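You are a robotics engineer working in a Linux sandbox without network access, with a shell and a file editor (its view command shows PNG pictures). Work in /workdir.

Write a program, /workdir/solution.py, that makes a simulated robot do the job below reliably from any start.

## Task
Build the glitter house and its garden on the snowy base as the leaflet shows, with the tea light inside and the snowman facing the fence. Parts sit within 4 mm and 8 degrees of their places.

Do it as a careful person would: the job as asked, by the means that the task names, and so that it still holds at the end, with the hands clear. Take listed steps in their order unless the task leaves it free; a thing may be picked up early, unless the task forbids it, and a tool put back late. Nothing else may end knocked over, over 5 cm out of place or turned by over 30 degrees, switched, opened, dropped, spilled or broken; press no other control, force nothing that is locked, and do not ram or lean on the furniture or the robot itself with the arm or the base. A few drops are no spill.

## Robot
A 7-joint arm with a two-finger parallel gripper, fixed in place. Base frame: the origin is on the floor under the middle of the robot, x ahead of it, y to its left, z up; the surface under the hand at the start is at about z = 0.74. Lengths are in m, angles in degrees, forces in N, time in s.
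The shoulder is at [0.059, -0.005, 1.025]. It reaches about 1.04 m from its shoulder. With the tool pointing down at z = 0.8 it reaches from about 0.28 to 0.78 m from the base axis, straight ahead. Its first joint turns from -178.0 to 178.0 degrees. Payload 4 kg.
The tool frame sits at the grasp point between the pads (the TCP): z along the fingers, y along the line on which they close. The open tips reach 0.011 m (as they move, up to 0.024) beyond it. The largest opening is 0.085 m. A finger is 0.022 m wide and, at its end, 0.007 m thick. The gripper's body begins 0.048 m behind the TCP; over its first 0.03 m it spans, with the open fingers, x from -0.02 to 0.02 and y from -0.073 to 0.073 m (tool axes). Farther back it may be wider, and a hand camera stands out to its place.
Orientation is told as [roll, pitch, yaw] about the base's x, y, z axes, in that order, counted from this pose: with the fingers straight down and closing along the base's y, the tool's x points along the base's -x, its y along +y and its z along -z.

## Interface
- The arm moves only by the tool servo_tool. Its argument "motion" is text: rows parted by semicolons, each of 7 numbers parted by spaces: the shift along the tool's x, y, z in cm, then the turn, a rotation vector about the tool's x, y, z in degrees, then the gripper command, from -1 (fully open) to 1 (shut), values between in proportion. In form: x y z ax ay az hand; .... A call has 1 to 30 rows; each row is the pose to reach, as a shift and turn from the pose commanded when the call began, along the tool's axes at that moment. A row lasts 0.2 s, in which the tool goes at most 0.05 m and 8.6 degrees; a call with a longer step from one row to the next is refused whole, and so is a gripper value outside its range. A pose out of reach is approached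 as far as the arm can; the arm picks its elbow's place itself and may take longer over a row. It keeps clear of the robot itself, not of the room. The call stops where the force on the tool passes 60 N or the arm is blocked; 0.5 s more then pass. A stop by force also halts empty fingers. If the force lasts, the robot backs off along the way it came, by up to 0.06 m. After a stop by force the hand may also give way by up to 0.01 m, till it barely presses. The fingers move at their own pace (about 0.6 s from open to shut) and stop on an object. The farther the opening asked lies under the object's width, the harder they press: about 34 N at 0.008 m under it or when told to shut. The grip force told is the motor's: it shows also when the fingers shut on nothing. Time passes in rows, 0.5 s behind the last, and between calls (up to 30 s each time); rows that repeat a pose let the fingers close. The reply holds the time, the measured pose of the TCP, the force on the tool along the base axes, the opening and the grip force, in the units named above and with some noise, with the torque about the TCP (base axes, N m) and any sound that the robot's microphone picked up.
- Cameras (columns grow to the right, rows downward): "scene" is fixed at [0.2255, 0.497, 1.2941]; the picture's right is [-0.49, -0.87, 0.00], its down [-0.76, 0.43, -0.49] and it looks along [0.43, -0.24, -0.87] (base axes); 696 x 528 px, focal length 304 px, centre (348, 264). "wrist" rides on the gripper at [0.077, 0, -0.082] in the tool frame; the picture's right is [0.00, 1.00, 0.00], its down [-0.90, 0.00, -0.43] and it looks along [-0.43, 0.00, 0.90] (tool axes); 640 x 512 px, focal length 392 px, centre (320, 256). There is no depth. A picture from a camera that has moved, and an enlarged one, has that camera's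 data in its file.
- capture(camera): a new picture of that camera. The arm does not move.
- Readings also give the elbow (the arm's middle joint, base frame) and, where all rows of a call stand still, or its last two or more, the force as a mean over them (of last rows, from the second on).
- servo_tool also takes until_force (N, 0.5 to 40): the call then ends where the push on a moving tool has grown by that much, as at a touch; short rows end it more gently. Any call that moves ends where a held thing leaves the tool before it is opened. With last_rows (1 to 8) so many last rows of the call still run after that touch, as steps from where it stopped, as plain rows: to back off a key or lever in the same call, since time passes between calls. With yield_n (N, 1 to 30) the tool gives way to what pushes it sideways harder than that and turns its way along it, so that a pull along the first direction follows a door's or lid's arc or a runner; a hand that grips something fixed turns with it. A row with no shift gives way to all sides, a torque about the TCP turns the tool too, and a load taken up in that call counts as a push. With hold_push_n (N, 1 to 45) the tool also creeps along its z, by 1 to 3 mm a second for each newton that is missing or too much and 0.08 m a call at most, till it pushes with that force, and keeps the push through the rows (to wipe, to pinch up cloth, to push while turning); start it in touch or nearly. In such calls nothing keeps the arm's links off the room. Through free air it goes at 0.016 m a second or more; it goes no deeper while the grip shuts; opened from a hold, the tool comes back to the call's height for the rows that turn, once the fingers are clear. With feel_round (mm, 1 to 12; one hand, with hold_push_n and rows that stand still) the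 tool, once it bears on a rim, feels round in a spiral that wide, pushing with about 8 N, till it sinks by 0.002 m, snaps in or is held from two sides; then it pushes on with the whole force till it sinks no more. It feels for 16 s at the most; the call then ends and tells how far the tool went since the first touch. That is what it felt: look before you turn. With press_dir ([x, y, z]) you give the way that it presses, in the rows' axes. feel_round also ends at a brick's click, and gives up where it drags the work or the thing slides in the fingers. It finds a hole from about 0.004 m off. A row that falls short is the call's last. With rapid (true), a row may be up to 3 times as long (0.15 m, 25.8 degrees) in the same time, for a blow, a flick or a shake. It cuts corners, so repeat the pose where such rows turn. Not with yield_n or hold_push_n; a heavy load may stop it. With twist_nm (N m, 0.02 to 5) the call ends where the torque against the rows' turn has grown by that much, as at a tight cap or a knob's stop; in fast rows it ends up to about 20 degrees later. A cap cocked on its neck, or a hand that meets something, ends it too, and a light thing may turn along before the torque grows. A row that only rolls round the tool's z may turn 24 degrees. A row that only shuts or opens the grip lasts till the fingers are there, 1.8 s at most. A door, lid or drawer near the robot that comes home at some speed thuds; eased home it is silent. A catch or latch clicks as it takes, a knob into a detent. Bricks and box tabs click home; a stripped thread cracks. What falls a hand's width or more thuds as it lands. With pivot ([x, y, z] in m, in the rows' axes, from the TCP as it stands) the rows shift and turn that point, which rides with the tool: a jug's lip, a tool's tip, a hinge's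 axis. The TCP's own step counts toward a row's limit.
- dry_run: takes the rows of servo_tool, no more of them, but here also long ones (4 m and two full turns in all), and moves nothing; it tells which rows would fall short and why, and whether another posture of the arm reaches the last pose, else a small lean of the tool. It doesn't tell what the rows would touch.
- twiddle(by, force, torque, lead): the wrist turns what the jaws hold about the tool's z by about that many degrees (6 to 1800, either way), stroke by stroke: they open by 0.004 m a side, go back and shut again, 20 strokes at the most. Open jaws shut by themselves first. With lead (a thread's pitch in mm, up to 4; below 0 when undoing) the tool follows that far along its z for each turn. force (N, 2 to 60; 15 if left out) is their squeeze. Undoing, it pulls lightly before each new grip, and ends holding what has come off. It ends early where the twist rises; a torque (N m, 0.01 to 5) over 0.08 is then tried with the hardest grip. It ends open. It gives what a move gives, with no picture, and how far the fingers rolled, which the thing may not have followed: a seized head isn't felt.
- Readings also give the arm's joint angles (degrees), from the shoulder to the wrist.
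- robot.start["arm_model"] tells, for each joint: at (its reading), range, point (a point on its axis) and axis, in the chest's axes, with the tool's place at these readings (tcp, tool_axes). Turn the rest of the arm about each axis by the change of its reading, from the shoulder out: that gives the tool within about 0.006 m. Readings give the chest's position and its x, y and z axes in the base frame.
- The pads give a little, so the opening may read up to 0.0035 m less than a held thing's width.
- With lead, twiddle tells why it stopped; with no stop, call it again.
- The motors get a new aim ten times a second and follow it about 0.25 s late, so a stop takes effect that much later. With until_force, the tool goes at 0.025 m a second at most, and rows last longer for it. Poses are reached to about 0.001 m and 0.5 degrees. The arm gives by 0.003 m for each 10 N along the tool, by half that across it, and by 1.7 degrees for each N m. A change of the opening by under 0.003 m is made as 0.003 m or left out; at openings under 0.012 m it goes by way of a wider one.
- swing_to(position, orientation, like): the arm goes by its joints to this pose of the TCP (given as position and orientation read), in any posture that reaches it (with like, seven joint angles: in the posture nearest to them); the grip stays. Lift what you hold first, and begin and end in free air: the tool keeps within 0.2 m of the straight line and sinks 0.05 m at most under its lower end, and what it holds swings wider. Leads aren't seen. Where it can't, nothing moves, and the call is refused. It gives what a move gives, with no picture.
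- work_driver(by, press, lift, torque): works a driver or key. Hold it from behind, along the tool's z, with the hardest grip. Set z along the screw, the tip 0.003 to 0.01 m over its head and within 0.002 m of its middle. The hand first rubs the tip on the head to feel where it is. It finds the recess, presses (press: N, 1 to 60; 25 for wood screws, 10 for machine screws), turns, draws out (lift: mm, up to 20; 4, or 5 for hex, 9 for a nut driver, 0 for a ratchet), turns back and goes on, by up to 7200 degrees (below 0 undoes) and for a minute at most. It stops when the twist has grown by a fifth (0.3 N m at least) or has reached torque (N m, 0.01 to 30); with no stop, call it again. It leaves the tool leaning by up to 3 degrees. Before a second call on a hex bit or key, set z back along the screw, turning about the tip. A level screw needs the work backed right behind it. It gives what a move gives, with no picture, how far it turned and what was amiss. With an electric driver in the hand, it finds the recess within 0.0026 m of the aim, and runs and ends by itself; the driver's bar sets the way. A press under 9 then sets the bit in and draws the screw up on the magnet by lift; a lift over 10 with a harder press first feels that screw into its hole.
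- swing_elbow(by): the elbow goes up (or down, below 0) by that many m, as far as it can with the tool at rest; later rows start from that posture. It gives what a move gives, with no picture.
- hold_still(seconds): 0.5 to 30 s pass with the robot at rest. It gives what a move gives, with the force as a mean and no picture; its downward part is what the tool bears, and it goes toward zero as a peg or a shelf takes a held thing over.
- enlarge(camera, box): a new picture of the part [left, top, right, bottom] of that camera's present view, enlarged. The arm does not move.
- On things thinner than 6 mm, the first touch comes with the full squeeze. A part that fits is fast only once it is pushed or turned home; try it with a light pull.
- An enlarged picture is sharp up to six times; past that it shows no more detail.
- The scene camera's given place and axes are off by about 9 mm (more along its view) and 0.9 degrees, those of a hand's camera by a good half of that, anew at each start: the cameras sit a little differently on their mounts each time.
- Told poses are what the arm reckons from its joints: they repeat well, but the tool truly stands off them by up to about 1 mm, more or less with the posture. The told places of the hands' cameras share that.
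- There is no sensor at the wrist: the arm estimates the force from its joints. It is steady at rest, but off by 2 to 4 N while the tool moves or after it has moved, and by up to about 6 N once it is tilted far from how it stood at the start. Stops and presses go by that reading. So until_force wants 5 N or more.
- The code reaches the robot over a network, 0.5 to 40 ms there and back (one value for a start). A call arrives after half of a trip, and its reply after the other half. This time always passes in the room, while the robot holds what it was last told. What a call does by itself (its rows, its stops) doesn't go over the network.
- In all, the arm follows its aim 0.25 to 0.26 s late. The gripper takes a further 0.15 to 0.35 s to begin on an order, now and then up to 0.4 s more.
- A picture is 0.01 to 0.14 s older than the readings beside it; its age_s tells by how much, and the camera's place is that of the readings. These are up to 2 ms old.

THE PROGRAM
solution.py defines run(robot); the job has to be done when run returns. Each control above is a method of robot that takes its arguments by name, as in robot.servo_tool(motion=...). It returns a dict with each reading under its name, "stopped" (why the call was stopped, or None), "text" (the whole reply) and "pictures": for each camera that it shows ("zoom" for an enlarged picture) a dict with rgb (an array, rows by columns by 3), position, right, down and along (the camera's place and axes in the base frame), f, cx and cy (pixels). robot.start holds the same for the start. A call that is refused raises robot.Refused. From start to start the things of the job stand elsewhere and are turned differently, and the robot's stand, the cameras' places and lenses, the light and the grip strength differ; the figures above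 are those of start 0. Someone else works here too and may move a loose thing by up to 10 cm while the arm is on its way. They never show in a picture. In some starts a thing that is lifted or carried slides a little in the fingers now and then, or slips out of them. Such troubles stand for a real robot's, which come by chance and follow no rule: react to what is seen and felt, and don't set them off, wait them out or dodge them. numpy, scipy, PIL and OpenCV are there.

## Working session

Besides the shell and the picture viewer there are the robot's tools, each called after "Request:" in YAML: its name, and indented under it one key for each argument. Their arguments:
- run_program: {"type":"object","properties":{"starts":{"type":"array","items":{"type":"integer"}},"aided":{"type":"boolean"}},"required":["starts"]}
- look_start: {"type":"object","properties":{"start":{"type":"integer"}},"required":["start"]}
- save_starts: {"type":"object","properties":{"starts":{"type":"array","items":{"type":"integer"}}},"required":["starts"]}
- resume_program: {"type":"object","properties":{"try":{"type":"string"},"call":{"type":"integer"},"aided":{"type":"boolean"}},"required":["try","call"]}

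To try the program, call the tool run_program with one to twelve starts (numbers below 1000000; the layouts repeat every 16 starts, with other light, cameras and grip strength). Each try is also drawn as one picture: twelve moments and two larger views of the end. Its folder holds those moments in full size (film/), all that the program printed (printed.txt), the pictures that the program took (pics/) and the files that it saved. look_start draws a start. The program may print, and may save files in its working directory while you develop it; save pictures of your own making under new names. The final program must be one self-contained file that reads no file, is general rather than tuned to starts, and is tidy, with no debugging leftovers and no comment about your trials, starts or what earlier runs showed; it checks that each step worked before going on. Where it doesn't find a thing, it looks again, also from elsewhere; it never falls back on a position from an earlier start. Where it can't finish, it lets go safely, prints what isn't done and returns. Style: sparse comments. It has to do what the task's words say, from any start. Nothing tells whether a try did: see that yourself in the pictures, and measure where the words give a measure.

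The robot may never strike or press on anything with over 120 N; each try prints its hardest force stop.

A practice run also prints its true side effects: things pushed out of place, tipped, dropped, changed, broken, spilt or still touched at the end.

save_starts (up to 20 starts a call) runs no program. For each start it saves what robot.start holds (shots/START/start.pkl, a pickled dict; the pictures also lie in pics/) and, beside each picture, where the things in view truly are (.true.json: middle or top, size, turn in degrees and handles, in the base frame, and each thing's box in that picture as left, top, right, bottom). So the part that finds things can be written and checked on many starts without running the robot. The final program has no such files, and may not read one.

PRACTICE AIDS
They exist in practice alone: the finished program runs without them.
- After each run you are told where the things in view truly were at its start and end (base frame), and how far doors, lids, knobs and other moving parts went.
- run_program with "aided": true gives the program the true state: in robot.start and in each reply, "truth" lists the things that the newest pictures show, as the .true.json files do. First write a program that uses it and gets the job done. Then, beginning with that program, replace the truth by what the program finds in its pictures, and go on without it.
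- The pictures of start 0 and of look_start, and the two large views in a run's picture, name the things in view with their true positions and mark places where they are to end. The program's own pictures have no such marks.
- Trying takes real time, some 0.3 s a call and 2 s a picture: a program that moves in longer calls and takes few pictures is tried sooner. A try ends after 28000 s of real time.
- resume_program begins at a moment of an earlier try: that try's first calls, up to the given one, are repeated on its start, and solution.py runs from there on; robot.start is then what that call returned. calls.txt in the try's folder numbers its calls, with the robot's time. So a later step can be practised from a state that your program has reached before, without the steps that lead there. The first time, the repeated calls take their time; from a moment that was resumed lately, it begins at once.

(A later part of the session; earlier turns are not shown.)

```bash
cd /workdir && cat src/c_eyes.py src/d_match.py
```

```text
# ---------------------------------------------------------------- pictures

def passing(rays, centre, radius):
    """Which rays from the origin pass through a sphere."""
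    return (rays @ centre) ** 2 > centre @ centre - radius ** 2


def cast(eye, rays, things):
    """What each ray meets first: its distance, the thing's index (-1 for none) and its colour."""
    depth, owner = np.full(len(rays), np.inf), np.full(len(rays), -1)
    colour = np.full(len(rays), 'table', 'U12')
    for k, thing in enumerate(things):
        frame = thing.pose
        start, along = apply(inverse(frame), eye), rays @ frame[:3, :3]
        near = np.flatnonzero(passing(along, thing.shape.middle - start, thing.shape.radius))
        for piece in thing.shape.pieces if len(near) else ():
            some = near[passing(along[near], piece.centre - start, piece.radius)]
            if not len(some):
                continue
            rate = along[some] @ piece.planes[:, :3].T + 1e-12
            reach = -(piece.planes[:, :3] @ start + piece.planes[:, 3]) / rate
            enter = np.where(rate < 0, reach, 0).max(1)
            hit = (enter < np.where(rate > 0, reach, np.inf).min(1)) & (enter < depth[some])
            depth[some[hit]], owner[some[hit]], colour[some[hit]] = enter[hit], k, piece.colour
    return depth, owner, colour


class Camera:
    """What is learnt about a camera: how it sits on its mount, and its colour balance."""

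    def __init__(self):
        self.mount, self.gain = np.eye(4), np.ones(3, np.float32)


class View:
    def __init__(self, picture, camera, tool=None, opening=None):
        self.camera, self.hand = camera, [] if tool is None else [Thing('hand', hand_shape(opening), tool)]
        self.rgb = np.asarray(picture['rgb'], np.float32)
        self.f, self.centre = picture['f'], np.array([picture['cx'], picture['cy']]) - 0.5
        axes = np.c_[picture['right'], picture['down'], picture['along']]
        self.told = pose(picture['position'], Rotation.from_matrix(axes).as_matrix())
        self.refresh()

    @cached_property
    def tints(self):
        return tint(cv2.GaussianBlur(self.rgb, None, 0.7), self.camera.gain)

    def place(self, mount):
        self.frame = self.told @ mount
        self.eye = self.frame[:3, 3]

    def refresh(self):
        self.place(self.camera.mount)
        self.free = np.ones(self.rgb.shape[:2], np.float32)
        self.free = self.without(self.hand)

    def without(self, things, margin=0):
        """The mask of the pixels that neither the hand nor these things cover."""
        free = self.free.copy()
        for thing in things:
            for piece in thing.shape.pieces:
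                corners = apply(thing.pose, piece.corners)
                corners = corners[(corners - self.eye) @ self.frame[:3, 2] > 0.01]
                if len(corners) > 2:
                    cv2.fillConvexPoly(free, cv2.convexHull(self.project(corners).round().astype(np.int32)), 0)
        return cv2.erode(free, np.ones((2 * margin + 1,) * 2))

    def project(self, points):
        x, y, z = self.frame[:3, :3].T @ (points - self.eye).reshape(-1, 3).T
        scale = self.f / np.maximum(z, 1e-3)
        return np.c_[x * scale + self.centre[0], y * scale + self.centre[1]].reshape(*points.shape[:-1], 2)

    def rays(self, pixels):
        return unit(np.c_[(pixels - self.centre) / self.f, np.ones(len(pixels))]) @ self.frame[:3, :3].T

    def on_level(self, pixels, z):
        rays = self.rays(pixels)
        return self.eye + rays * (z - self.eye[2]) / np.minimum(rays[:, 2:], -1e-6)

    def whiteness(self):
        rgb = self.rgb * self.camera.gain
        return np.minimum(rgb[..., 2], 1.05 * rgb[..., 0])


def sample(image, pixels):
    """The image at the given pixels; 0 outside it."""
    flat = pixels.reshape(-1, 2).astype(np.float32)
    rows = np.resize(flat, (len(flat) // 2048 + 1, 2048, 2)) if len(flat) > 2048 else np.r_[flat, flat[:0]][None]
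    values = cv2.remap(image, rows, None, cv2.INTER_LINEAR) if len(flat) else image[:1, :0]
    return values.reshape(-1, *image.shape[2:])[:len(flat)].reshape(pixels.shape[:-1] + image.shape[2:])


# ---------------------------------------------------------------- the base

def spot_base(view, level, around, half):
    """Likely poses of the base in a picture, best first, each with its likeness."""
    cell, size = 2.5 * MM, 61
    places = grid(around, half, cell)
    side = round(len(places) ** 0.5)
    pixels = view.project(np.c_[places, np.full(len(places), level + BOARD)])
    plan, seen = (sample(image, pixels).reshape(side, side) for image in (view.whiteness(), view.free))
    plan = np.log(np.where(seen > 0.99, plan, np.median(plan[seen > 0.99])) + 20)
    flat = np.c_[grid((0, 0), size * cell, cell), np.zeros((2 * size + 1) ** 2)]
    best, yaws = np.zeros(plan.shape), np.zeros(plan.shape)
    snow = np.zeros((2 * size + 1,) * 2, np.float32)
    snow.flat[:] = (abs(flat[:, 0]) < 0.112) & (abs(flat[:, 1]) < 0.076)
    inside = cv2.dilate(snow, np.ones((11, 11)))
    for _, outline in base_marks():
        cv2.fillConvexPoly(snow, (16 * (outline * MM / cell + size)).astype(np.int32), 0.2, cv2.LINE_8, 4)
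    snow = cv2.GaussianBlur(snow, None, 1)
    plan = cv2.copyMakeBorder(plan, size, size, size, size, cv2.BORDER_CONSTANT, value=float(np.median(plan)))
    for yaw in range(0, 360, 5):
        warp = cv2.getRotationMatrix2D((size, size), -yaw, 1)
        pattern, mask = (cv2.warpAffine(image, warp, snow.shape) for image in (snow, inside))
        pattern = (pattern - np.average(pattern, weights=mask)) * mask
        mean, square = (cv2.matchTemplate(image, mask / mask.sum(), cv2.TM_CCORR) for image in (plan, plan ** 2))
        match = cv2.matchTemplate(plan, pattern, cv2.TM_CCORR)
        match /= np.sqrt((square - mean ** 2 + 0.01) * (pattern ** 2).sum() * mask.sum())
        best, yaws = np.maximum(best, match), np.where(match > best, yaw, yaws)
    peaks = np.flatnonzero(best == ndimage.maximum_filter(best, 41))
    return [(spin(yaws.flat[k], (*places[k], level)), best.flat[k]) for k in peaks[np.argsort(-best.flat[peaks])[:3]]]


def snow_borders(view, frame, reach, others):
    """Where the snow ends, near each of the base's edge points; also which of them are in sight."""
    points, normals = apply(frame, BASE_EDGES[0]), BASE_EDGES[1] @ frame[:3, :3].T
    out, aside = np.linspace(-reach, reach, 41), np.linspace(-1.3 * MM, 1.3 * MM, 5)
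    pixels = view.project(points[:, None, None] + out[:, None, None] * normals[:, None, None]
                          + aside[:, None] * np.cross(normals, Z)[:, None, None])
    in_sight = sample(view.without(others, 2), pixels).min((1, 2)) > 0.99
    profile = sample(view.whiteness(), pixels).mean(2)
    level = np.percentile(profile[:, :16], 60, axis=1) + 1e-3
    white = np.clip((profile / level[:, None] - 0.62) / 0.36, 0, 1)
    last = np.cumsum(white - 0.5, 1).argmax(1)
    found = in_sight & (last > 2) & (last < 38)
    if found.any():
        found &= level > 0.5 * np.median(level[found])
    before, after = (white[np.arange(len(last)), np.minimum(last + k, 40)] for k in (0, 1))
    offset = out[last] + np.clip((before - 0.5) / np.maximum(before - after, 1e-3), 0, 1) * reach / 20
    return view.project(points + offset[:, None] * normals), found, in_sight


def fit_base(views, frame, reaches, others=(), calibrate=False):
    """Fits the base's pose, and the hand camera's mount if asked; returns it with the share of edges that agree."""
    camera, start = views[0].camera, frame
    rim = (abs(BASE_EDGES[0][:, :2]) > (0.11, 0.0755)).any(1)
    play = np.array([10 * MM, 10 * MM, 3] + [MM, 4 * MM, 4 * MM, 10 * MM, 0.5, 0.5, 0.5] * calibrate)
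    x = np.zeros(len(play))
    if calibrate:
        start = shifted(frame, (TABLE_GUESS - frame[2, 3]) * Z)
        x[3:] = np.r_[frame[2, 3] - TABLE_GUESS, camera.mount[:3, 3], rotvec(camera.mount[:3, :3])] / play[3:]

    def unpack(x):
        x = x * play
        moved = start @ spin(x[2], (x[0], x[1], x[3] if calibrate else 0))
        return moved, pose(x[4:7], turn(x[7:], 1)) if calibrate else camera.mount

    def misses(x):
        moved, mount = unpack(x)
        out = []
        for view, (pixels, found, _) in zip(views, borders):
            view.place(mount)
            places = apply(inverse(moved), view.on_level(pixels[found], moved[2, 3] + BOARD))
            out.append(((places - BASE_EDGES[0][found]) * BASE_EDGES[1][found]).sum(1) / MM)
        return np.concatenate(out)

    for reach in reaches:
        borders = [snow_borders(view, frame, reach * MM, others) for view in views]
        for _, found, _ in borders:
            found &= rim | (reach <= 5)
        for widen in (4, 2, 1, 1, 1):
            miss = misses(x)
            slopes = np.transpose([100 * (misses(x + 0.01 * e) - miss) for e in np.eye(len(x))])
            weights = 1 / (1 + (miss / (widen * reach / 10)) ** 2)
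            x -= np.linalg.solve(slopes.T * weights @ slopes + np.eye(len(x)), slopes.T * weights @ miss + x)
        frame, camera.mount = unpack(x)
        miss = misses(x)
    pixel = np.mean([norm(view.eye - frame[:3, 3]) / view.f / MM for view in views])
    return frame, (abs(miss) < 0.3 + 0.7 * pixel).sum() / max(sum(in_sight.sum() for _, _, in_sight in borders), 25)


# ---------------------------------------------------------------- matching models to pictures

TABLE_RGB = np.array([80, 110, 85], np.float32)
# Log of red over green, of blue over green and of brightness, with the table at TABLE_RGB; then the spreads.
TINTS = {
    'table': (-.30, -.24, 4.45, .025, .025, .35), 'snow': (-.125, -.105, 4.9, .03, .03, .35),
    'hole': (-.19, -.02, 4.2, .03, .03, .4), 'path': (.06, -.29, 4.65, .03, .03, .3),
    'paper': (-.095, -.16, 4.8, .02, .02, .35), 'cream': (-.07, -.22, 5.0, .03, .03, .25),
    'shade': (-.16, -.28, 4.3, .05, .04, .35), 'grey': (-.15, -.17, 4.3, .035, .04, .3),
    'black': (-.12, -.07, 3.2, .06, .07, .35), 'pink': (.18, -.15, 4.38, .07, .06, .35),
    'red': (.85, -.05, 3.9, .18, .08, .45), 'orange': (.24, -.88, 4.35, .08, .15, .3),
    'carrot': (.42, -.55, 4.15, .15, .18, .35), 'yellow': (.08, -.82, 4.3, .07, .2, .3),
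    'gold': (.01, -.58, 4.35, .04, .08, .25), 'wood': (.07, -.42, 4.3, .05, .045, .4),
    'brown': (.35, -.57, 3.45, .08, .09, .4), 'trunk': (.02, -.48, 3.45, .09, .07, .35),
    'green': (-.63, -.49, 3.95, .08, .06, .3), 'dark green': (-.58, -.44, 3.45, .1, .07, .3),
    'blue': (-.41, .15, 4.3, .07, .06, .3)}
PALE = ('snow', 'paper', 'cream', 'shade', 'grey')


def tint(rgb, gain):
    """The three logs as in TINTS, and how far the pixel is blown out."""
    logs = np.log(rgb * gain + 6) @ np.float32([[1, 0, 1 / 3], [-1, -1, 1 / 3], [0, 1, 1 / 3]])
    blown = np.clip((rgb[..., 1] - 245) / 8, 0, 1) * np.clip((rgb[..., 0] + rgb[..., 2] - 450) / 30, 0, 1)
    return np.concatenate([logs, blown[..., None]], -1)


def likeness(tints, colour, slack=1.0):
    """How well tints match a colour, or each row of them its own colour."""
    names = np.reshape(colour, (-1, 1) if np.ndim(colour) else ())
    values = np.float32([TINTS[name] for name in names.flat]).reshape(*names.shape, 6)
    off = np.square((tints[..., :3] - values[..., :3]) / values[..., 3:]) @ np.full(3, 1 / 9 / slack ** 2, np.float32)
    return np.maximum(1 / (1 + off ** 2), tints[..., 3] * np.isin(names, PALE))


def lit(tints):
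    return np.clip((tints[..., 2] - 3.6) / 0.4, 0, 1)


def colour_at(view, colour, pixels):
    return likeness(sample(view.tints, pixels), colour)


def balance(views):
    """Sets the camera's gains by the green of the table."""
    rgb = np.vstack([cv2.blur(view.rgb, (5, 5))[::4, ::4].reshape(-1, 3) for view in views])
    green = (rgb[:, 1] > 1.1 * rgb[:, 0]) & (rgb[:, 1] > 1.03 * rgb[:, 2]) & (rgb[:, 1] > 40)
    if green.any():
        views[0].camera.gain = TABLE_RGB / np.median(rgb[green], axis=0)


def outline(view, thing, others):
    """Visible border points of a thing's pieces: places on it, outward normals in the picture, colours."""
    points, normals, colours = [np.zeros((0, 3))], [np.zeros((0, 2))], []
    for piece in thing.shape.pieces:
        corners = apply(thing.pose, piece.corners)
        if ((corners - view.eye) @ view.frame[:3, 2]).min() < 0.02:
            continue
        pixels = view.project(corners)
        ring = cv2.convexHull(pixels.astype(np.float32), returnPoints=False)[:, 0]
        sides = pixels[np.roll(ring, -1)] - pixels[ring]
        ends = np.cumsum(norm(sides))
        at = np.arange(1, ends[-1], max(2.5, ends[-1] / 300))
        k = np.searchsorted(ends, at)
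        back = ((ends[k] - at) / norm(sides[k]))[:, None]
        points.append(piece.corners[ring[k]] * back + piece.corners[np.roll(ring, -1)[k]] * (1 - back))
        normals.append(unit(sides[k, ::-1] * (1, -1)))
        colours += [piece.colour] * len(at)
    points, normals, colours = np.vstack(points), np.vstack(normals), np.array(colours, 'U12')
    places = apply(thing.pose, points)
    pixels = view.project(places)
    keep = (abs(pixels - view.centre) < view.centre - 5).all(1)
    points, normals, colours, places, pixels = (a[keep] for a in (points, normals, colours, places, pixels))
    scene = [thing] + [other for other in others if other is not thing] + view.hand
    _, owner, inside = cast(view.eye, view.rays(pixels - 1.5 * normals), scene)
    depth, _, outside = cast(view.eye, view.rays(pixels + 1.5 * normals), scene)
    clear = cast(view.eye, view.rays(pixels), scene)[0] > norm(places - view.eye) - 1.5 * MM
    keep = clear & (owner == 0) & (inside == colours) & (outside != colours) & (depth > norm(places - view.eye) - 4 * MM)
    return points[keep], normals[keep], colours[keep]


def find_borders(view, pixels, normals, colours, reach):
    """How far along each normal the given colour really ends, and how sure that is."""
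    steps = np.arange(-reach - 4, reach + 5)
    aside = np.array([-1, 0, 1])[:, None] * normals[:, None, None, ::-1] * (1, -1)
    line = sample(view.rgb, pixels[:, None, None] + steps[:, None, None] * normals[:, None, None] + aside)
    line = line.mean(2)
    pairs = (line[:, 1:] + line[:, :-1]) / 2
    inner, outer = pairs[:, 1:-6], pairs[:, 6:-1]
    within, beyond = tint(inner, view.camera.gain), tint(outer, view.camera.gain)
    contrast = norm((within - beyond)[..., :3] / (0.12, 0.12, 0.45))
    sure = likeness(within, colours, 1.3) * (1 - 0.7 * likeness(beyond, colours)) * contrast ** 2 / (1 + contrast ** 2)
    best = (sure * (1 + 0.05 * contrast) * (1 - 0.4 * (steps[4:-4] / reach) ** 2)).argmax(1)
    rows = np.arange(len(best))
    way = inner[rows, best] - outer[rows, best]
    weighed = way - 0.7 * way.mean(1, keepdims=True)
    near = line[rows[:, None], best[:, None] + np.arange(2, 7)] - outer[rows, best, None]
    share = np.clip((near * weighed[:, None]).sum(2) / ((way * weighed).sum(1, keepdims=True) + 1e-6), 0, 1)
    return steps[best + 4] + share.sum(1) - 2.5, sure[rows, best]


def fit(thing, views, others, play, reaches, about=None):
    """Moves the thing onto its borders in the pictures; returns the share of them that agree.

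    `play` is how far it may be off along and about the axes of `about`, in mm and degrees.
    """
    start, about = thing.pose, pose(thing.middle) if about is None else about
    play, x = np.r_[play, 0.5], np.zeros(7)

    def placed(x):
        return about @ pose(x[:3] * play[:3] * MM, turn(x[3:6] * play[3:6], 1)) @ inverse(about) @ start

    for reach in reaches:
        slopes, misses, weights, scales = [], [], [], []
        for view in views:
            points, normals, colours = outline(view, thing, others)
            if len(points) < 8:
                continue
            pixel = np.median(norm(apply(thing.pose, points) - view.eye)) / view.f / MM
            pixels = view.project(apply(thing.pose, points))
            offsets, sure = find_borders(view, pixels, normals, colours, int(max(reach / pixel, 3)))
            moved = [view.project(apply(placed(x + 0.01 * e), points)) for e in np.eye(7)[:6]]
            slopes.append(np.c_[(100 * (moved - pixels) * normals).sum(2).T, np.full(len(sure), play[6])])
            misses.append(offsets - x[6] * play[6])
            weights.append(sure * 25 / (len(sure) + 50) / (0.4 ** 2 + (0.25 / pixel) ** 2))
            scales.append(np.c_[np.full(len(sure), max(reach / pixel / 3, 0.8)), sure, np.full(len(sure), pixel)])
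        if not slopes:
            return 0.0
        slopes, misses, weights, (scale, sure, pixel) = np.vstack(slopes), np.hstack(misses), np.hstack(weights), np.vstack(scales).T
        change = np.zeros(7)
        for widen in (3, 2, 1, 1, 1):
            w = weights / (1 + ((misses - slopes @ change) / (widen * scale)) ** 2)
            change = np.linalg.solve(slopes.T * w @ slopes + np.eye(7), slopes.T * w @ misses - x)
        x += change
        thing.put(placed(x), thing.holder)
    return np.sum((sure > 0.25) & (abs(misses - slopes @ change) < 0.9 + 0.4 / pixel)) / (len(sure) + 6)


def showing(thing, views, others):
    """How much of the thing's surface has the colours it should, and how much should be visible."""
    scene, shape, total, count = [other for other in others if other is not thing], thing.shape, 0, 0
    places, normals = apply(thing.pose, shape.skin), shape.normals @ thing.pose[:3, :3].T
    for view in views:
        pixels, rays = view.project(places), unit(places - view.eye)
        facing = -(rays * normals).sum(1) * (abs(pixels - view.centre) < view.centre).all(1)
        front = np.flatnonzero(facing > 0.1)
        depth = cast(view.eye, rays[front], [thing] + scene + view.hand)[0]
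        front = front[depth > norm(places[front] - view.eye) - 0.5 * MM]
        for colour in set(shape.colours[front]):
            some = front[shape.colours[front] == colour]
            total += facing[some] @ colour_at(view, colour, pixels[some, None] + circle(1, 4)).max(1)
        count += facing[front].sum()
    return total, count


def agreement(thing, views, others):
    total, count = showing(thing, views, others)
    return total / (count + 3)


def explained(shape, frames, view, others):
    """For each pose of a shape, the area of the picture that has its colours rather than those behind it."""
    corners = view.project(np.vstack([apply(frame, shape.corners) for frame in frames]))
    (left, top), (right, bottom) = np.maximum(corners.min(0), 0), np.minimum(corners.max(0), 2 * view.centre)
    pixels = np.mgrid[left:max(right, left + 1):2, top:max(bottom, top + 1):2].reshape(2, -1).T
    rays, tints = view.rays(pixels), sample(view.tints, pixels)

    def seen(things):
        depth, _, colours = cast(view.eye, rays, things)
        return depth, sum(likeness(tints, colour) * (colours == colour) for colour in set(colours))

    nearest, behind = seen(others + view.hand)
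    toll = 0.15 * lit(tints) + 0.4 * behind
    return np.array([(alike * (1 - behind) - (1 - alike) * toll)[depth < nearest].sum()
                     for depth, alike in (seen([Thing('', shape, frame)]) for frame in frames)])


def slide_between_pads(panel, view):
    """How far a panel that is held by its faces has slid down, by where one can see through between the pads."""
    places = apply(view.hand[0].pose, np.linspace(0.018 * Z, -0.04 * Z, 120))
    tints = sample(view.tints, view.project(places)[:, None] + np.linspace((-3, 0), (3, 0), 7))
    through = (lit(tints) * (1 - likeness(tints, panel.shape.pieces[0].colour, 1.3))).max(1)
    slides, rays = np.arange(25) * MM, unit(places - view.eye)
    covered = [cast(view.eye + slide * Z, rays, [panel])[1] == 0 for slide in slides]
    return slides[(covered @ (0.5 - through) - 1.5 * (slides > 0)).argmax()]


def scatter(shape, colour, count):
    """Indices of surface points of one colour, each as far as can be from those before it."""
    indices = np.flatnonzero(shape.colours == colour)
    points = np.c_[shape.skin, shape.normals * shape.radius / 4][indices]
    chosen, distance = [], np.full(len(points), np.inf)
    for _ in range(int(count * (len(points) / len(shape.skin)) ** 0.5) + 1):
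        chosen.append(distance.argmax())
        distance = np.minimum(distance, norm(points - points[chosen[-1]]))
    return indices[chosen]


def hunt(shape, views, masks, places, attitudes, peaks, turns):
    """The likeliest poses of a shape: so many `turns` of the `attitudes` at each of so many `peaks` of `places`."""
    colours = np.unique(shape.colours)
    chosen = [scatter(shape, colour, 70) for colour in colours]
    maps, nearby = [], np.zeros((len(places), 2))
    for view, mask in zip(views, masks):
        size = shape.radius * view.f / max(view.eye[2] - places[0, 2], 0.1) / 2
        wide, narrow = (int(1.8 * size) | 1,) * 2, (int(size) | 1,) * 2
        tints, mask = view.tints[::2, ::2], np.ascontiguousarray(mask[::2, ::2])
        images = [likeness(tints, colour) * mask for colour in colours]
        standing_out = [image - mask * 0.8 * cv2.blur(image, wide) / (cv2.blur(mask, wide) + 0.01) for image in images]
        bare = (0.05 + 0.3 * likeness(tints, 'table')) * mask
        maps.append([cv2.blur(np.dstack([image - bare, mask]), (2, 2)) for image in standing_out])
        nearby += sample(cv2.blur(np.dstack([np.max(images, axis=0), mask]), narrow),
                         view.project(places + apply(attitudes[0], shape.middle)) / 2)

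    def scores(attitude, places, thin=1):
        total = np.zeros((len(places), 2))
        for view, images in zip(views, maps):
            middles = places + apply(attitude, shape.middle)
            near = np.flatnonzero((abs(view.project(middles) - view.centre) < view.centre + 3e3 * shape.radius).all(1))
            rays = unit(middles[near] - view.eye) @ attitude[:3, :3]
            for some, image in zip(chosen, images):
                some = some[:len(some) // thin + 1]
                facing = np.maximum(-rays @ shape.normals[some].T, 0)
                pixels = view.project(places[near, None] + apply(attitude, shape.skin[some])) / 2 + 0.5
                total[near] += thin * (facing[:, None] @ sample(image, pixels))[:, 0]
        return total[:, 0] / (total[:, 1] + 12 + (shape.radius / 0.03) ** 3)

    places = places[np.argsort(-nearby[:, 0] / (nearby[:, 1] + 0.3))[:max(len(places) // 3, 1500)]]
    rough = np.max([scores(attitude, places, 3) for attitude in attitudes[::3]], axis=0)
    rots, found = np.array(attitudes)[:, :3, :3], []
    while len(found) < peaks * turns and rough.max() > -np.inf:
        distance = norm(places - places[rough.argmax()])
        rough[distance < np.clip(0.6 * shape.radius, 0.015, 0.03)] = -np.inf
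        close = places[np.argsort(distance)[:45]]
        table = np.array([scores(attitude, close) for attitude in attitudes])
        for _ in range(turns):
            k, at = np.unravel_index(table.argmax(), table.shape)
            found.append((table[k, at], shifted(attitudes[k], close[at])))
            table[(rots * rots[k]).sum((1, 2)) > 1 + 2 * np.cos(np.radians(35))] = -np.inf
    return [frame for score, frame in sorted(found, key=lambda pair: -pair[0])[:peaks * turns // 2] if score > 0]


def resting(shape, rests):
    """A shape on a level top in all turns of these rests, with its middle over the origin."""
    folds = shape.folds if rests is UPRIGHT else 1
    rots = [turn(Z, yaw) @ rest for rest in rests for yaw in np.arange(0, 360 / folds, 15 if shape.radius < 0.1 else 4)]
    return [pose((*-(rot @ shape.middle)[:2], -(shape.corners @ rot[2]).min()), rot) for rot in rots]


def tumbled(shape):
    """A shape in any attitude, with its middle at the origin."""
    spread = 80 if shape.folds < 24 else 200
    tilts = np.degrees(np.arccos(np.linspace(1, -1, spread)))
    rots = [turn(Z, 137.5 * k) @ turn(X, tilt) @ turn(Z, yaw - 137.5 * k)
            for k, tilt in enumerate(tilts) for yaw in np.arange(0, 360 / shape.folds, 22.5)]
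    return [pose(-rot @ shape.middle, rot) for rot in rots]
```

```bash
cd /workdir && cat src/e_bench.py src/f_plan.py
```

```text
# ---------------------------------------------------------------- what stands where

class Relief:
    """The heights over the table in 1 mm cells, widened by each of several margins."""
    MARGINS = (1.5, 4, 8, 14)
    SIZE = 1300

    def __init__(self, bench, things, floor):
        self.corner = bench.corner
        boards, others = np.zeros((self.SIZE,) * 2, np.float32), np.maximum(bench.clutter, np.float32(floor))
        for thing in things:
            flat = thing.name in ('base', 'rack')
            for piece in thing.shape.pieces[:1] if flat else thing.shape.pieces:
                self.draw(boards if flat else others, piece, thing.pose)
        self.maps, done = [], 0
        for margin in self.MARGINS:
            for k in range(done, int(margin)):
                kernel = cv2.getStructuringElement(cv2.MORPH_CROSS if k % 2 else cv2.MORPH_RECT, (3, 3))
                boards, others = cv2.dilate(boards, kernel), cv2.dilate(others, kernel)
            done = int(margin)
            self.maps.append(np.maximum(np.maximum(boards, 0) + 0.4 * MM, (others + margin * MM) * (others > 0)))

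    def cells(self, points):
        return np.clip(((points[:, :2] - self.corner[:2]) / MM).astype(int), 0, self.SIZE - 1)

    def draw(self, heights, piece, frame):
        cells = self.cells(apply(frame, piece.corners))
        patch = tuple(slice(a, b + 1) for a, b in zip(cells.min(0), cells.max(0)))
        normals = piece.planes[:, :3] @ frame[:3, :3].T + 1e-9 * Z
        offsets = piece.planes[:, 3] + normals @ (self.corner - frame[:3, 3])
        z = -((np.mgrid[patch].transpose(1, 2, 0) + 0.5) * MM @ normals[:, :2].T + offsets) / normals[:, 2]
        top, bottom = z[..., normals[:, 2] > 0].min(2), z[..., normals[:, 2] < 0].max(2)
        heights[patch] = np.maximum(heights[patch], np.where(top > bottom, top, 0))

    def rises(self, points):
        """How far the points must go up to be clear by each of the margins, the widest first."""
        cells = self.cells(points) @ (self.SIZE, 1)
        return ((heights.take(cells) - points[:, 2]).max() + self.corner[2] for heights in self.maps[::-1])

    def rise(self, points):
        return next(self.rises(points))

    def crowding(self, points):
        """A cost that grows as the points come nearer to things."""
        return next((cost for cost, rise in zip((0, 0.4, 1.5, 5), self.rises(points)) if rise <= 0), np.inf)


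class Bench:
    """The table and all that is known to stand on it."""
    GOOD = 0.42  # least product of fitting borders and fitting colours

    def __init__(self, base):
        self.base, self.rack, self.leaflet = Thing('base', BASE, base), None, None
        self.parts = [Thing(name, SHAPES[name], None) for name, _, _ in STEPS]
        self.lost = set(self.parts)
        self.seats = {part: [Spot(twin, self.base, side=side) for twin in part.shape.twins(seat_of(name, socket))]
                      for part, (name, socket, side) in zip(self.parts, STEPS)}
        self.corner = base[:3, 3] - Relief.SIZE * MM / 2 * (X + Y)
        self.clutter = np.zeros((Relief.SIZE,) * 2, np.float32)
        self.top = None

    @property
    def level(self):
        return self.base.pose[2, 3]

    def things(self, but=()):
        known = [self.base, self.rack, self.leaflet] + [part for part in self.parts if part not in self.lost]
        return [thing for thing in known if thing is not None and thing not in but]

    def relief(self, but=(), over=None):
        """With `over`, all is taken to be as high as what stands on that thing, for it may have been moved."""
        self.corner[2] = self.level
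        tops = [thing.cloud[:, 2].max() for thing in self.things(but) if thing.holder is over is not None]
        return Relief(self, self.things(but), max(tops, default=self.level) - self.level)

    def buried(self, thing):
        """Whether a thing would reach into the table, or into the base beside its sockets."""
        points = apply(inverse(self.base.pose), thing.cloud)
        top = [piece.contains(np.c_[points[:, :2], np.full(len(points), BOARD - MM / 2)]) for piece in BASE.pieces]
        floor = top[0] * (BOARD - DEPTH * np.any(top[2:], axis=0))
        return np.mean(points[:, 2] < floor - 4 * MM) > 0.04

    def places(self, around=None, half=0.65, step=4 * MM, beyond=0.0):
        """Points on the table top, or on the base or rack where these cover it."""
        points = grid(self.base.pose[:2, 3] if around is None else around, half, step)
        points = points[(points @ self.top[:, :2].T + self.top[:, 2]).max(1) < beyond]
        points = np.c_[points, np.full(len(points), self.level)]
        for thing in filter(None, (self.base, self.rack)):
            over = abs(apply(inverse(thing.pose), points))[:, :2] < thing.shape.corners.max(0)[:2]
            points[over.all(1), 2] = self.level + BOARD
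        return points

    def map_top(self, views):
        """Outlines the table by its green."""
        points = grid(self.base.pose[:2, 3], 0.65, 5 * MM)
        points, side = np.c_[points, np.full(len(points), self.level)], round(len(points) ** 0.5)
        green = np.max([colour_at(view, 'table', view.project(points)) for view in views], axis=0)
        green = ndimage.binary_opening(green.reshape(side, side) > 0.6, iterations=3).ravel()
        self.top = ConvexHull(np.vstack([points[green], self.base.cloud])[:, :2]).equations

    def map_clutter(self, views):
        """Marks the room that no picture shows to be free, where unknown things stand."""
        masks = []
        for view in views:
            strange = (likeness(view.tints, 'table') < 0.1) * view.without(self.things(), 4)
            strange = cv2.morphologyEx(strange.astype(np.float32), cv2.MORPH_OPEN, np.ones((3, 3)))
            masks.append(np.dstack([strange, (1 - strange) * view.without([], 6)]))
        places = self.places(step=3 * MM, beyond=-8 * MM)
        cells = np.clip(((places - self.corner)[:, :2] / MM).astype(int), 0, Relief.SIZE - 1)
        self.clutter[:] = 0
        for height in np.arange(5, 120, 10) * MM:
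            strange, free = sum(sample(mask, view.project(places + height * Z)) for view, mask in zip(views, masks)).T
            filled = (strange > 0.9) & (free < 0.1)
            places, cells = places[filled], cells[filled]
            self.clutter[tuple(cells.T)] = height + 5 * MM
        self.clutter = cv2.erode(cv2.dilate(self.clutter, np.ones((15, 15))), np.ones((13, 13)))

    def match(self, thing, views, play, reaches=(5, 3, 2, 1.5), but=()):
        others = self.things(but)
        play = np.multiply(play, (1, 1, 1, 1, 1, thing.shape.folds < 24 or thing.tilt > 20))
        return fit(thing, views, others, play, reaches) * agreement(thing, views, others)

    def confirm(self, thing, views, play, least=GOOD):
        """Corrects a thing's pose if it is seen about where it was."""
        before = thing.local
        seen = self.match(thing, views, play) >= least
        if not seen:
            thing.local = before
        return seen

    def best(self, thing, views, guesses, play, reaches, but=()):
        """The best match that comes of any guess, and its pose."""
        best, frame = 0, None
        for guess in guesses:
            trial = Thing(thing.name, thing.shape, guess)
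            likely = self.match(trial, views, play, reaches, but=[thing, *but])
            if likely > best and not self.buried(trial):
                best, frame = likely, trial.pose
            if best > 0.75:
                break
        return best, frame

    def find_leaflet(self, views):
        """Finds the leaflet that leans back behind the base; without it, it counts as clutter."""
        page = LEAFLET.skin[LEAFLET.normals[:, 2] > 0.5][::12]
        maps = [cv2.blur((likeness(view.tints, 'paper') - likeness(view.tints, 'table') - 0.15) * view.free, (9, 9))
                for view in views]

        def cover(rot, places):
            points = places[:, None] + page @ rot.T
            return sum(sample(image, view.project(points)).sum(1) for view, image in zip(views, maps))

        middle = self.base.pose[:3, 3]
        places, guesses = np.insert(grid(middle, 0.36, 0.018), 2, self.level, axis=1), []
        for yaw in np.degrees(np.arctan2(-middle[0], middle[1])) + np.arange(-60, 61, 4):
            scores = cover(turn(Z, yaw), places)
            guesses.append((scores.max(), spin(yaw, places[scores.argmax()])))
        trials = [Thing('leaflet', LEAFLET, guess) for _, guess in sorted(guesses, key=lambda pair: -pair[0])[:3]]
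        trials = [trial for trial in trials if fit(trial, views, [], (30, 30, 0, 0, 0, 5), (30, 14, 8, 5, 3)) > 0.3]
        self.leaflet = max(trials, key=lambda trial: cover(trial.pose[:3, :3], trial.pose[None, :3, 3]), default=None)

    def racked(self):
        return [part for part in self.parts if part.holder is self.rack is not None and part not in self.lost]

    def find_rack(self, views, places=None):
        """Finds the rack together with its panels: among `places`, or else where it was."""
        if self.rack is None:
            load = list(zip(RACKED, RACK_SLOTS))
        else:
            load = [(part.name, part.local) for part in self.racked()]
        shape = Shape(RACK.pieces + [Piece(piece.colour, apply(slot, piece.corners) / MM)
                                     for name, slot in load for piece in SHAPES[name].pieces], spacing=5)
        but = [self.rack] + self.racked()
        if places is None:
            guesses, reaches = [self.rack.pose], (5, 3, 2)
        else:
            masks = [view.without(self.things(but)) for view in views]
            places = np.c_[places[:, :2], np.full(len(places), self.level)]
            guesses, reaches = hunt(shape, views, masks, places, resting(shape, UPRIGHT), 4, 2), (10, 6, 4, 3)
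        likely, frame = self.best(Thing('rack', shape, None), views, guesses, (8, 8, 0, 0, 0, 4), reaches, but)
        if likely < self.GOOD:
            return False
        if self.rack is None:
            self.rack = Thing('rack', RACK, frame)
            for name, slot in load[::-1]:
                part = next(part for part in self.parts if part.name == name and part in self.lost)
                part.put(frame @ slot, self.rack)
                self.lost.remove(part)
        self.rack.put(frame)
        return True

    def track_rack(self, views):
        if self.rack is None:
            return self.find_rack(views, self.places(step=0.01))
        return self.find_rack(views) or self.find_rack(views, self.places(self.rack.middle, 0.15, 0.01))

    def sockets(self, part):
        """A part's seats and, for a panel, the other empty slots of the rack and the base."""
        slots = []
        if part.shape.panel:
            slots = [(slot, self.rack, 2) for slot in RACK_SLOTS if self.rack]
            slots += [(self.seats[other][0].local, self.base, 3) for other in self.parts if other.shape.panel]
        spots = [Spot(slot @ spin(yaw), holder, cost) for slot, holder, cost in slots for yaw in (0, 180)]
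        taken = [other.pose[:3, 3] for other in self.things([part, self.base, self.rack])]
        return self.seats[part] + [spot for spot in spots if all(norm(spot.pose[:3, 3] - at) > 0.015 for at in taken)]

    def lodge(self, part):
        """Ties a part to the socket in which it stands, if any."""
        part.put(part.pose)
        for spot in self.sockets(part):
            distance, degrees = part.off(spot.pose)
            if distance < 3.5 * MM and degrees < 7:
                part.put(min(part.shape.twins(spot.pose), key=lambda twin: gap(twin, part.pose)[1]), spot.holder)
                break

    def seated(self, part):
        distance, degrees = part.off(self.seats[part][0].pose) if part not in self.lost else (np.inf, np.inf)
        return part.holder is self.base and distance < MM and degrees < 1

    def guesses(self, part, views, places):
        """Poses to try, with the play of their fit: in a socket, standing, lying, and leaning on something."""
        shape, others = part.shape, self.things([part])
        sockets = [spot.pose for spot in self.sockets(part)[::shape.folds if shape.folds == 24 else 1]]
        yield ([frame for frame in sockets if agreement(Thing('', shape, frame), views, others) > 0.4],
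               (1, 1, 0.5, 1, 1, 1.5))
        masks = [view.without(self.things([part, self.base, self.rack]), 1) for view in views]
        standing = [] if shape.panel else hunt(shape, views, masks, places, resting(shape, UPRIGHT), 8, 1)
        yield standing, (5, 5, 0, 0, 0, 10)
        yield hunt(shape, views, masks, places, resting(shape, shape.rests()), 5, 4), (5, 5, 0.2, 0.7, 0.7, 10)
        levels = np.arange(-6 * MM, shape.radius + 0.03, 6 * MM)
        places = (places[::2] + levels[:, None, None] * Z).reshape(-1, 3)
        yield hunt(shape, views, masks, places, tumbled(shape), 2, 10), (5, 5, 5, 12, 12, 12)

    def find(self, part, views, places, least, kinds=4):
        """Looks for a part among `places`, by so many kinds of guesses; returns how well it matches, or 0."""
        best, choice = 0, None
        for toll, (guesses, play) in zip((0, 0.02, 0.04, 0.1)[:kinds], self.guesses(part, views, places)):
            likely, frame = self.best(part, views, guesses, play, (8, 6, 4, 3, 2, 2))
            if likely * (1 - toll) > best:
                best, choice = likely * (1 - toll), frame
            if best > 0.75:
                break
        if best < least:
            return 0
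        part.put(choice)
        self.lost.discard(part)
        if part.name == 'snowman':
            turn_to_nose(part, views)
        self.lodge(part)
        return best

    def amiss(self, views):
        """The parts that the pictures show not to be where they were; those under the roof are left alone."""
        roof = [part.name for part in self.parts].index('roof')
        parts = self.parts[roof if self.seated(self.parts[roof]) else 0:]
        seen = [(part, *showing(part, views, self.things())) for part in parts if part not in self.lost]
        return [part for part, total, count in seen if count > 60 and total < 0.3 * count]

    def track_parts(self, views):
        for part in self.amiss(views):
            self.find(part, views, self.places(part.middle, 0.12), self.GOOD, kinds=3)


def turn_to_nose(snowman, views):
    """Turns the snowman's model so that its nose lies on orange; says whether the nose was seen."""
    nose = snowman.shape.pieces[-1].skin(0.7 * MM)[0]
    frames = [snowman.pose @ spin(yaw) for yaw in range(0, 360, 6)]
    scores = np.zeros(len(frames))
    for view in views:
        for k, frame in enumerate(frames):
            places = apply(frame, nose)
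            seen = cast(view.eye, unit(places - view.eye), [Thing('', snowman.shape, frame)] + view.hand)[2] == 'carrot'
            red, green, blue = (sample(view.rgb, view.project(places[seen])) * view.camera.gain * (1.12, 1, 1.1)).T
            scores[k] += np.clip(np.minimum((red - green) / 15, (green - blue) / 20), 0, 1).sum() / len(nose)
    if scores.max() > 0.15:
        snowman.put(frames[scores.argmax()], snowman.holder)
    return scores.max() > 0.15


# ---------------------------------------------------------------- choosing grips and ways

def lean_cost(tools):
    lean = np.degrees(np.arccos(np.clip(-tools[..., 2, 2], -1, 1)))
    return np.where(lean < 73, (lean / 25) ** 1.5, np.inf)


class Planner:
    def __init__(self, arm, bench):
        self.arm, self.bench = arm, bench

    def strain(self, tool, hold, relief):
        """The cost of having the hand at a pose: for its lean, reach, last joint and room."""
        arm = self.arm
        slack, inner = arm.slack(shifted(tool, 0.09 * Z)), norm((arm.wrist(tool) - arm.shoulder)[:2])
        roll, bend, winding = arm.posture(tool)
        if slack < 0.01 or inner < 0.22 or roll > 80 or not 18 < abs(bend) < 112:
            return np.inf
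        cost = lean_cost(tool) + max(0.03 - slack, 0) * 40 + max(0.3 - inner, 0) * 20
        cost += max(abs(winding + 180) - 155, 0) / 40 + max(roll - 60, 0) / 30 + max(35 - bend, bend - 100, 0) / 20
        return cost + relief.crowding(hold.room(tool))

    def best_spot(self, tool, hold, spots, relief):
        """The cost of the best spot for a part that has the tool at this pose in its frame, and that spot."""
        tools, best = np.array([spot.pose for spot in spots]).reshape(-1, 4, 4) @ tool, (np.inf, None)
        least = lean_cost(tools) + [spot.cost for spot in spots]
        for k in np.argsort(least):
            if least[k] >= best[0]:
                break
            cost = self.strain(tools[k], hold, relief) + spots[k].cost
            if cost < best[0]:
                best = (cost, spots[k])
        return best

    def grasp(self, shape, frame, spots, relief, shunned=(), placing=None):
        """The best way to take a shape from a pose to one of the spots: cost, hold, and the pose's twin for it."""
        starts, placing = [frame], {} if placing is None else placing
        if shape.folds == 24 and frame[2, 2] < 0.97:
            level = unit(np.cross(Z, frame[:3, 2]) + 1e-6 * Y)
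            frame = pose(frame[:3, 3], np.c_[np.cross(level, frame[:3, 2]), level, frame[:3, 2]])
            starts = [frame @ spin(yaw) for yaw in range(-30, 31, 15)]
        elif shape.folds == 24:
            starts = shape.twins(frame)[:12]
        ways = holds(shape)
        tools = np.array(starts)[:, None] @ np.array([hold.tool for hold in ways])
        costs = [hold.cost for hold in ways] + np.where(abs(tools[..., 2, 1]) < 0.75, 10 * abs(tools[..., 2, 1]), np.inf)
        for other in shunned:
            costs += 2 * ((tools[..., :3, :3] * other[:3, :3]).sum((-1, -2)) > 2.95)
        ends = np.array([spot.pose for spot in spots])[:, None] @ np.array([hold.tool for hold in ways])
        least = costs + lean_cost(tools) + lean_cost(ends).min(0)
        best = (np.inf, None, None)
        for j, k in zip(*np.unravel_index(np.argsort(least, None), least.shape)):
            if least[j, k] >= best[0]:
                break
            hold, cost = ways[k], costs[j, k] + self.strain(tools[j, k], ways[k], relief)
            if cost < best[0]:
                if hold not in placing:
                    placing[hold] = self.best_spot(hold.tool, hold, spots, relief)
                there, spot = placing[hold]
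                if spot is not None:
                    winding = self.arm.winding(spot.pose @ hold.tool) - self.arm.winding(tools[j, k])
                    best = min(best, (cost + there + abs(winding) / 600, hold, starts[j]), key=lambda way: way[0])
        return best

    def clearings(self, part, relief, count):
        """Free places on the table, handy for the arm and near the part, each with a cost."""
        room = np.vstack([circle(radius, 24) for radius in np.linspace(0, part.shape.radius + 0.012, 6)])
        room = np.insert(room, 2, 2 * MM, axis=1)
        places = [place for place in self.bench.places(step=0.025, beyond=-0.07)
                  if place[2] == self.bench.level and relief.rise(place + room) < 0]
        costs = [abs(norm((place - self.arm.shoulder)[:2]) - 0.52) * 10 + norm(place - part.middle) * 3
                 for place in places]
        return [(places[k], costs[k]) for k in np.argsort(costs)[:count]]

    def stands(self, part, relief):
        """Where a part can be stood up, to be gripped afresh."""
        if part.shape.panel:
            return [spot for spot in self.bench.sockets(part) if part.off(spot.pose)[0] > 3 * MM]
        return [Spot(spin(yaw, place), cost=cost) for place, cost in self.clearings(part, relief, 5)
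                for yaw in range(0, 360, 30)]

    def beds(self, part, relief):
        """Where and how a part can be laid down so that it can be stood up from there."""
        stands, placing, beds = self.stands(part, relief), {}, []
        for place, _ in self.clearings(part, relief, 7)[::3] if stands else ():
            for attitude in resting(part.shape, part.shape.rests())[::3]:
                frame = shifted(attitude, place)
                cost = self.grasp(part.shape, frame, stands, relief, placing=placing)[0]
                if cost < np.inf:
                    beds += [Spot(twin, cost=cost) for twin in part.shape.twins(frame)]
        return beds

    def destinations(self, part, relief):
        """Lists of spots for a part, the most wanted first."""
        if part.tilt < 30:
            yield self.bench.seats[part]
        yield self.stands(part, relief)
        if part.shape.folds > 1:
            yield self.bench.seats[part]
        yield self.beds(part, relief)

    def plan(self, part, shunned):
        """The hold for a part's next move, and the spots that it may go to."""
        relief = self.bench.relief([part])
        for spots in filter(None, self.destinations(part, relief)):
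            _, hold, start = self.grasp(part.shape, part.pose, spots, relief, shunned)
            if hold is not None:
                part.put(start, part.holder)
                return hold, spots
        raise Setback('the hand has no room or reach to take it')

    def raise_clear(self, way, points, relief):
        """The least height at which a way keeps the points clear, and the way at that height."""
        height = min(way[0][2, 3], way[-1][2, 3])
        for _ in range(6):
            raised = [self.arm.within_reach(shifted(p, max(height - p[2, 3], 0) * Z), 0.008) for p in way]
            rises = [relief.rise(apply(p, points)) for p in raised]
            if max(rises) <= 0:
                return height, raised
            height = max(height, *(p[2, 3] + rise for p, rise in zip(raised, rises) if rise > 0)) + 3 * MM
        return np.inf, None

    def route(self, goal, points, relief):
        """Up, over and down to the goal as low as is clear, bending toward the robot if that is much lower."""
        arm = self.arm
        start, goal = arm.pose, arm.within_reach(goal, 0.008)
        straight = [start] + arm.line_to(goal, 0.02)
        inward = unit((arm.shoulder - straight[len(straight) // 2][:3, 3]) * (1, 1, 0))
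        bulge, routes = np.sin(np.linspace(0, np.pi, len(straight))), []
        for bend in (0, 0.08, 0.16):
            bent = [shifted(p, inward * bend * b) for p, b in zip(straight, bulge)]
            height, way = self.raise_clear(bent, points, relief)
            routes.append((height + 0.4 * bend, way))
            if height < self.bench.level + 0.2:
                break
        way = min(routes, key=lambda route: route[0])[1]
        if way is None:
            raise Setback('there is no clear way')
        return arm.line(start, way[0], 0.015) + way + way[-1:] + arm.line(way[-1], goal, 0.02)
```

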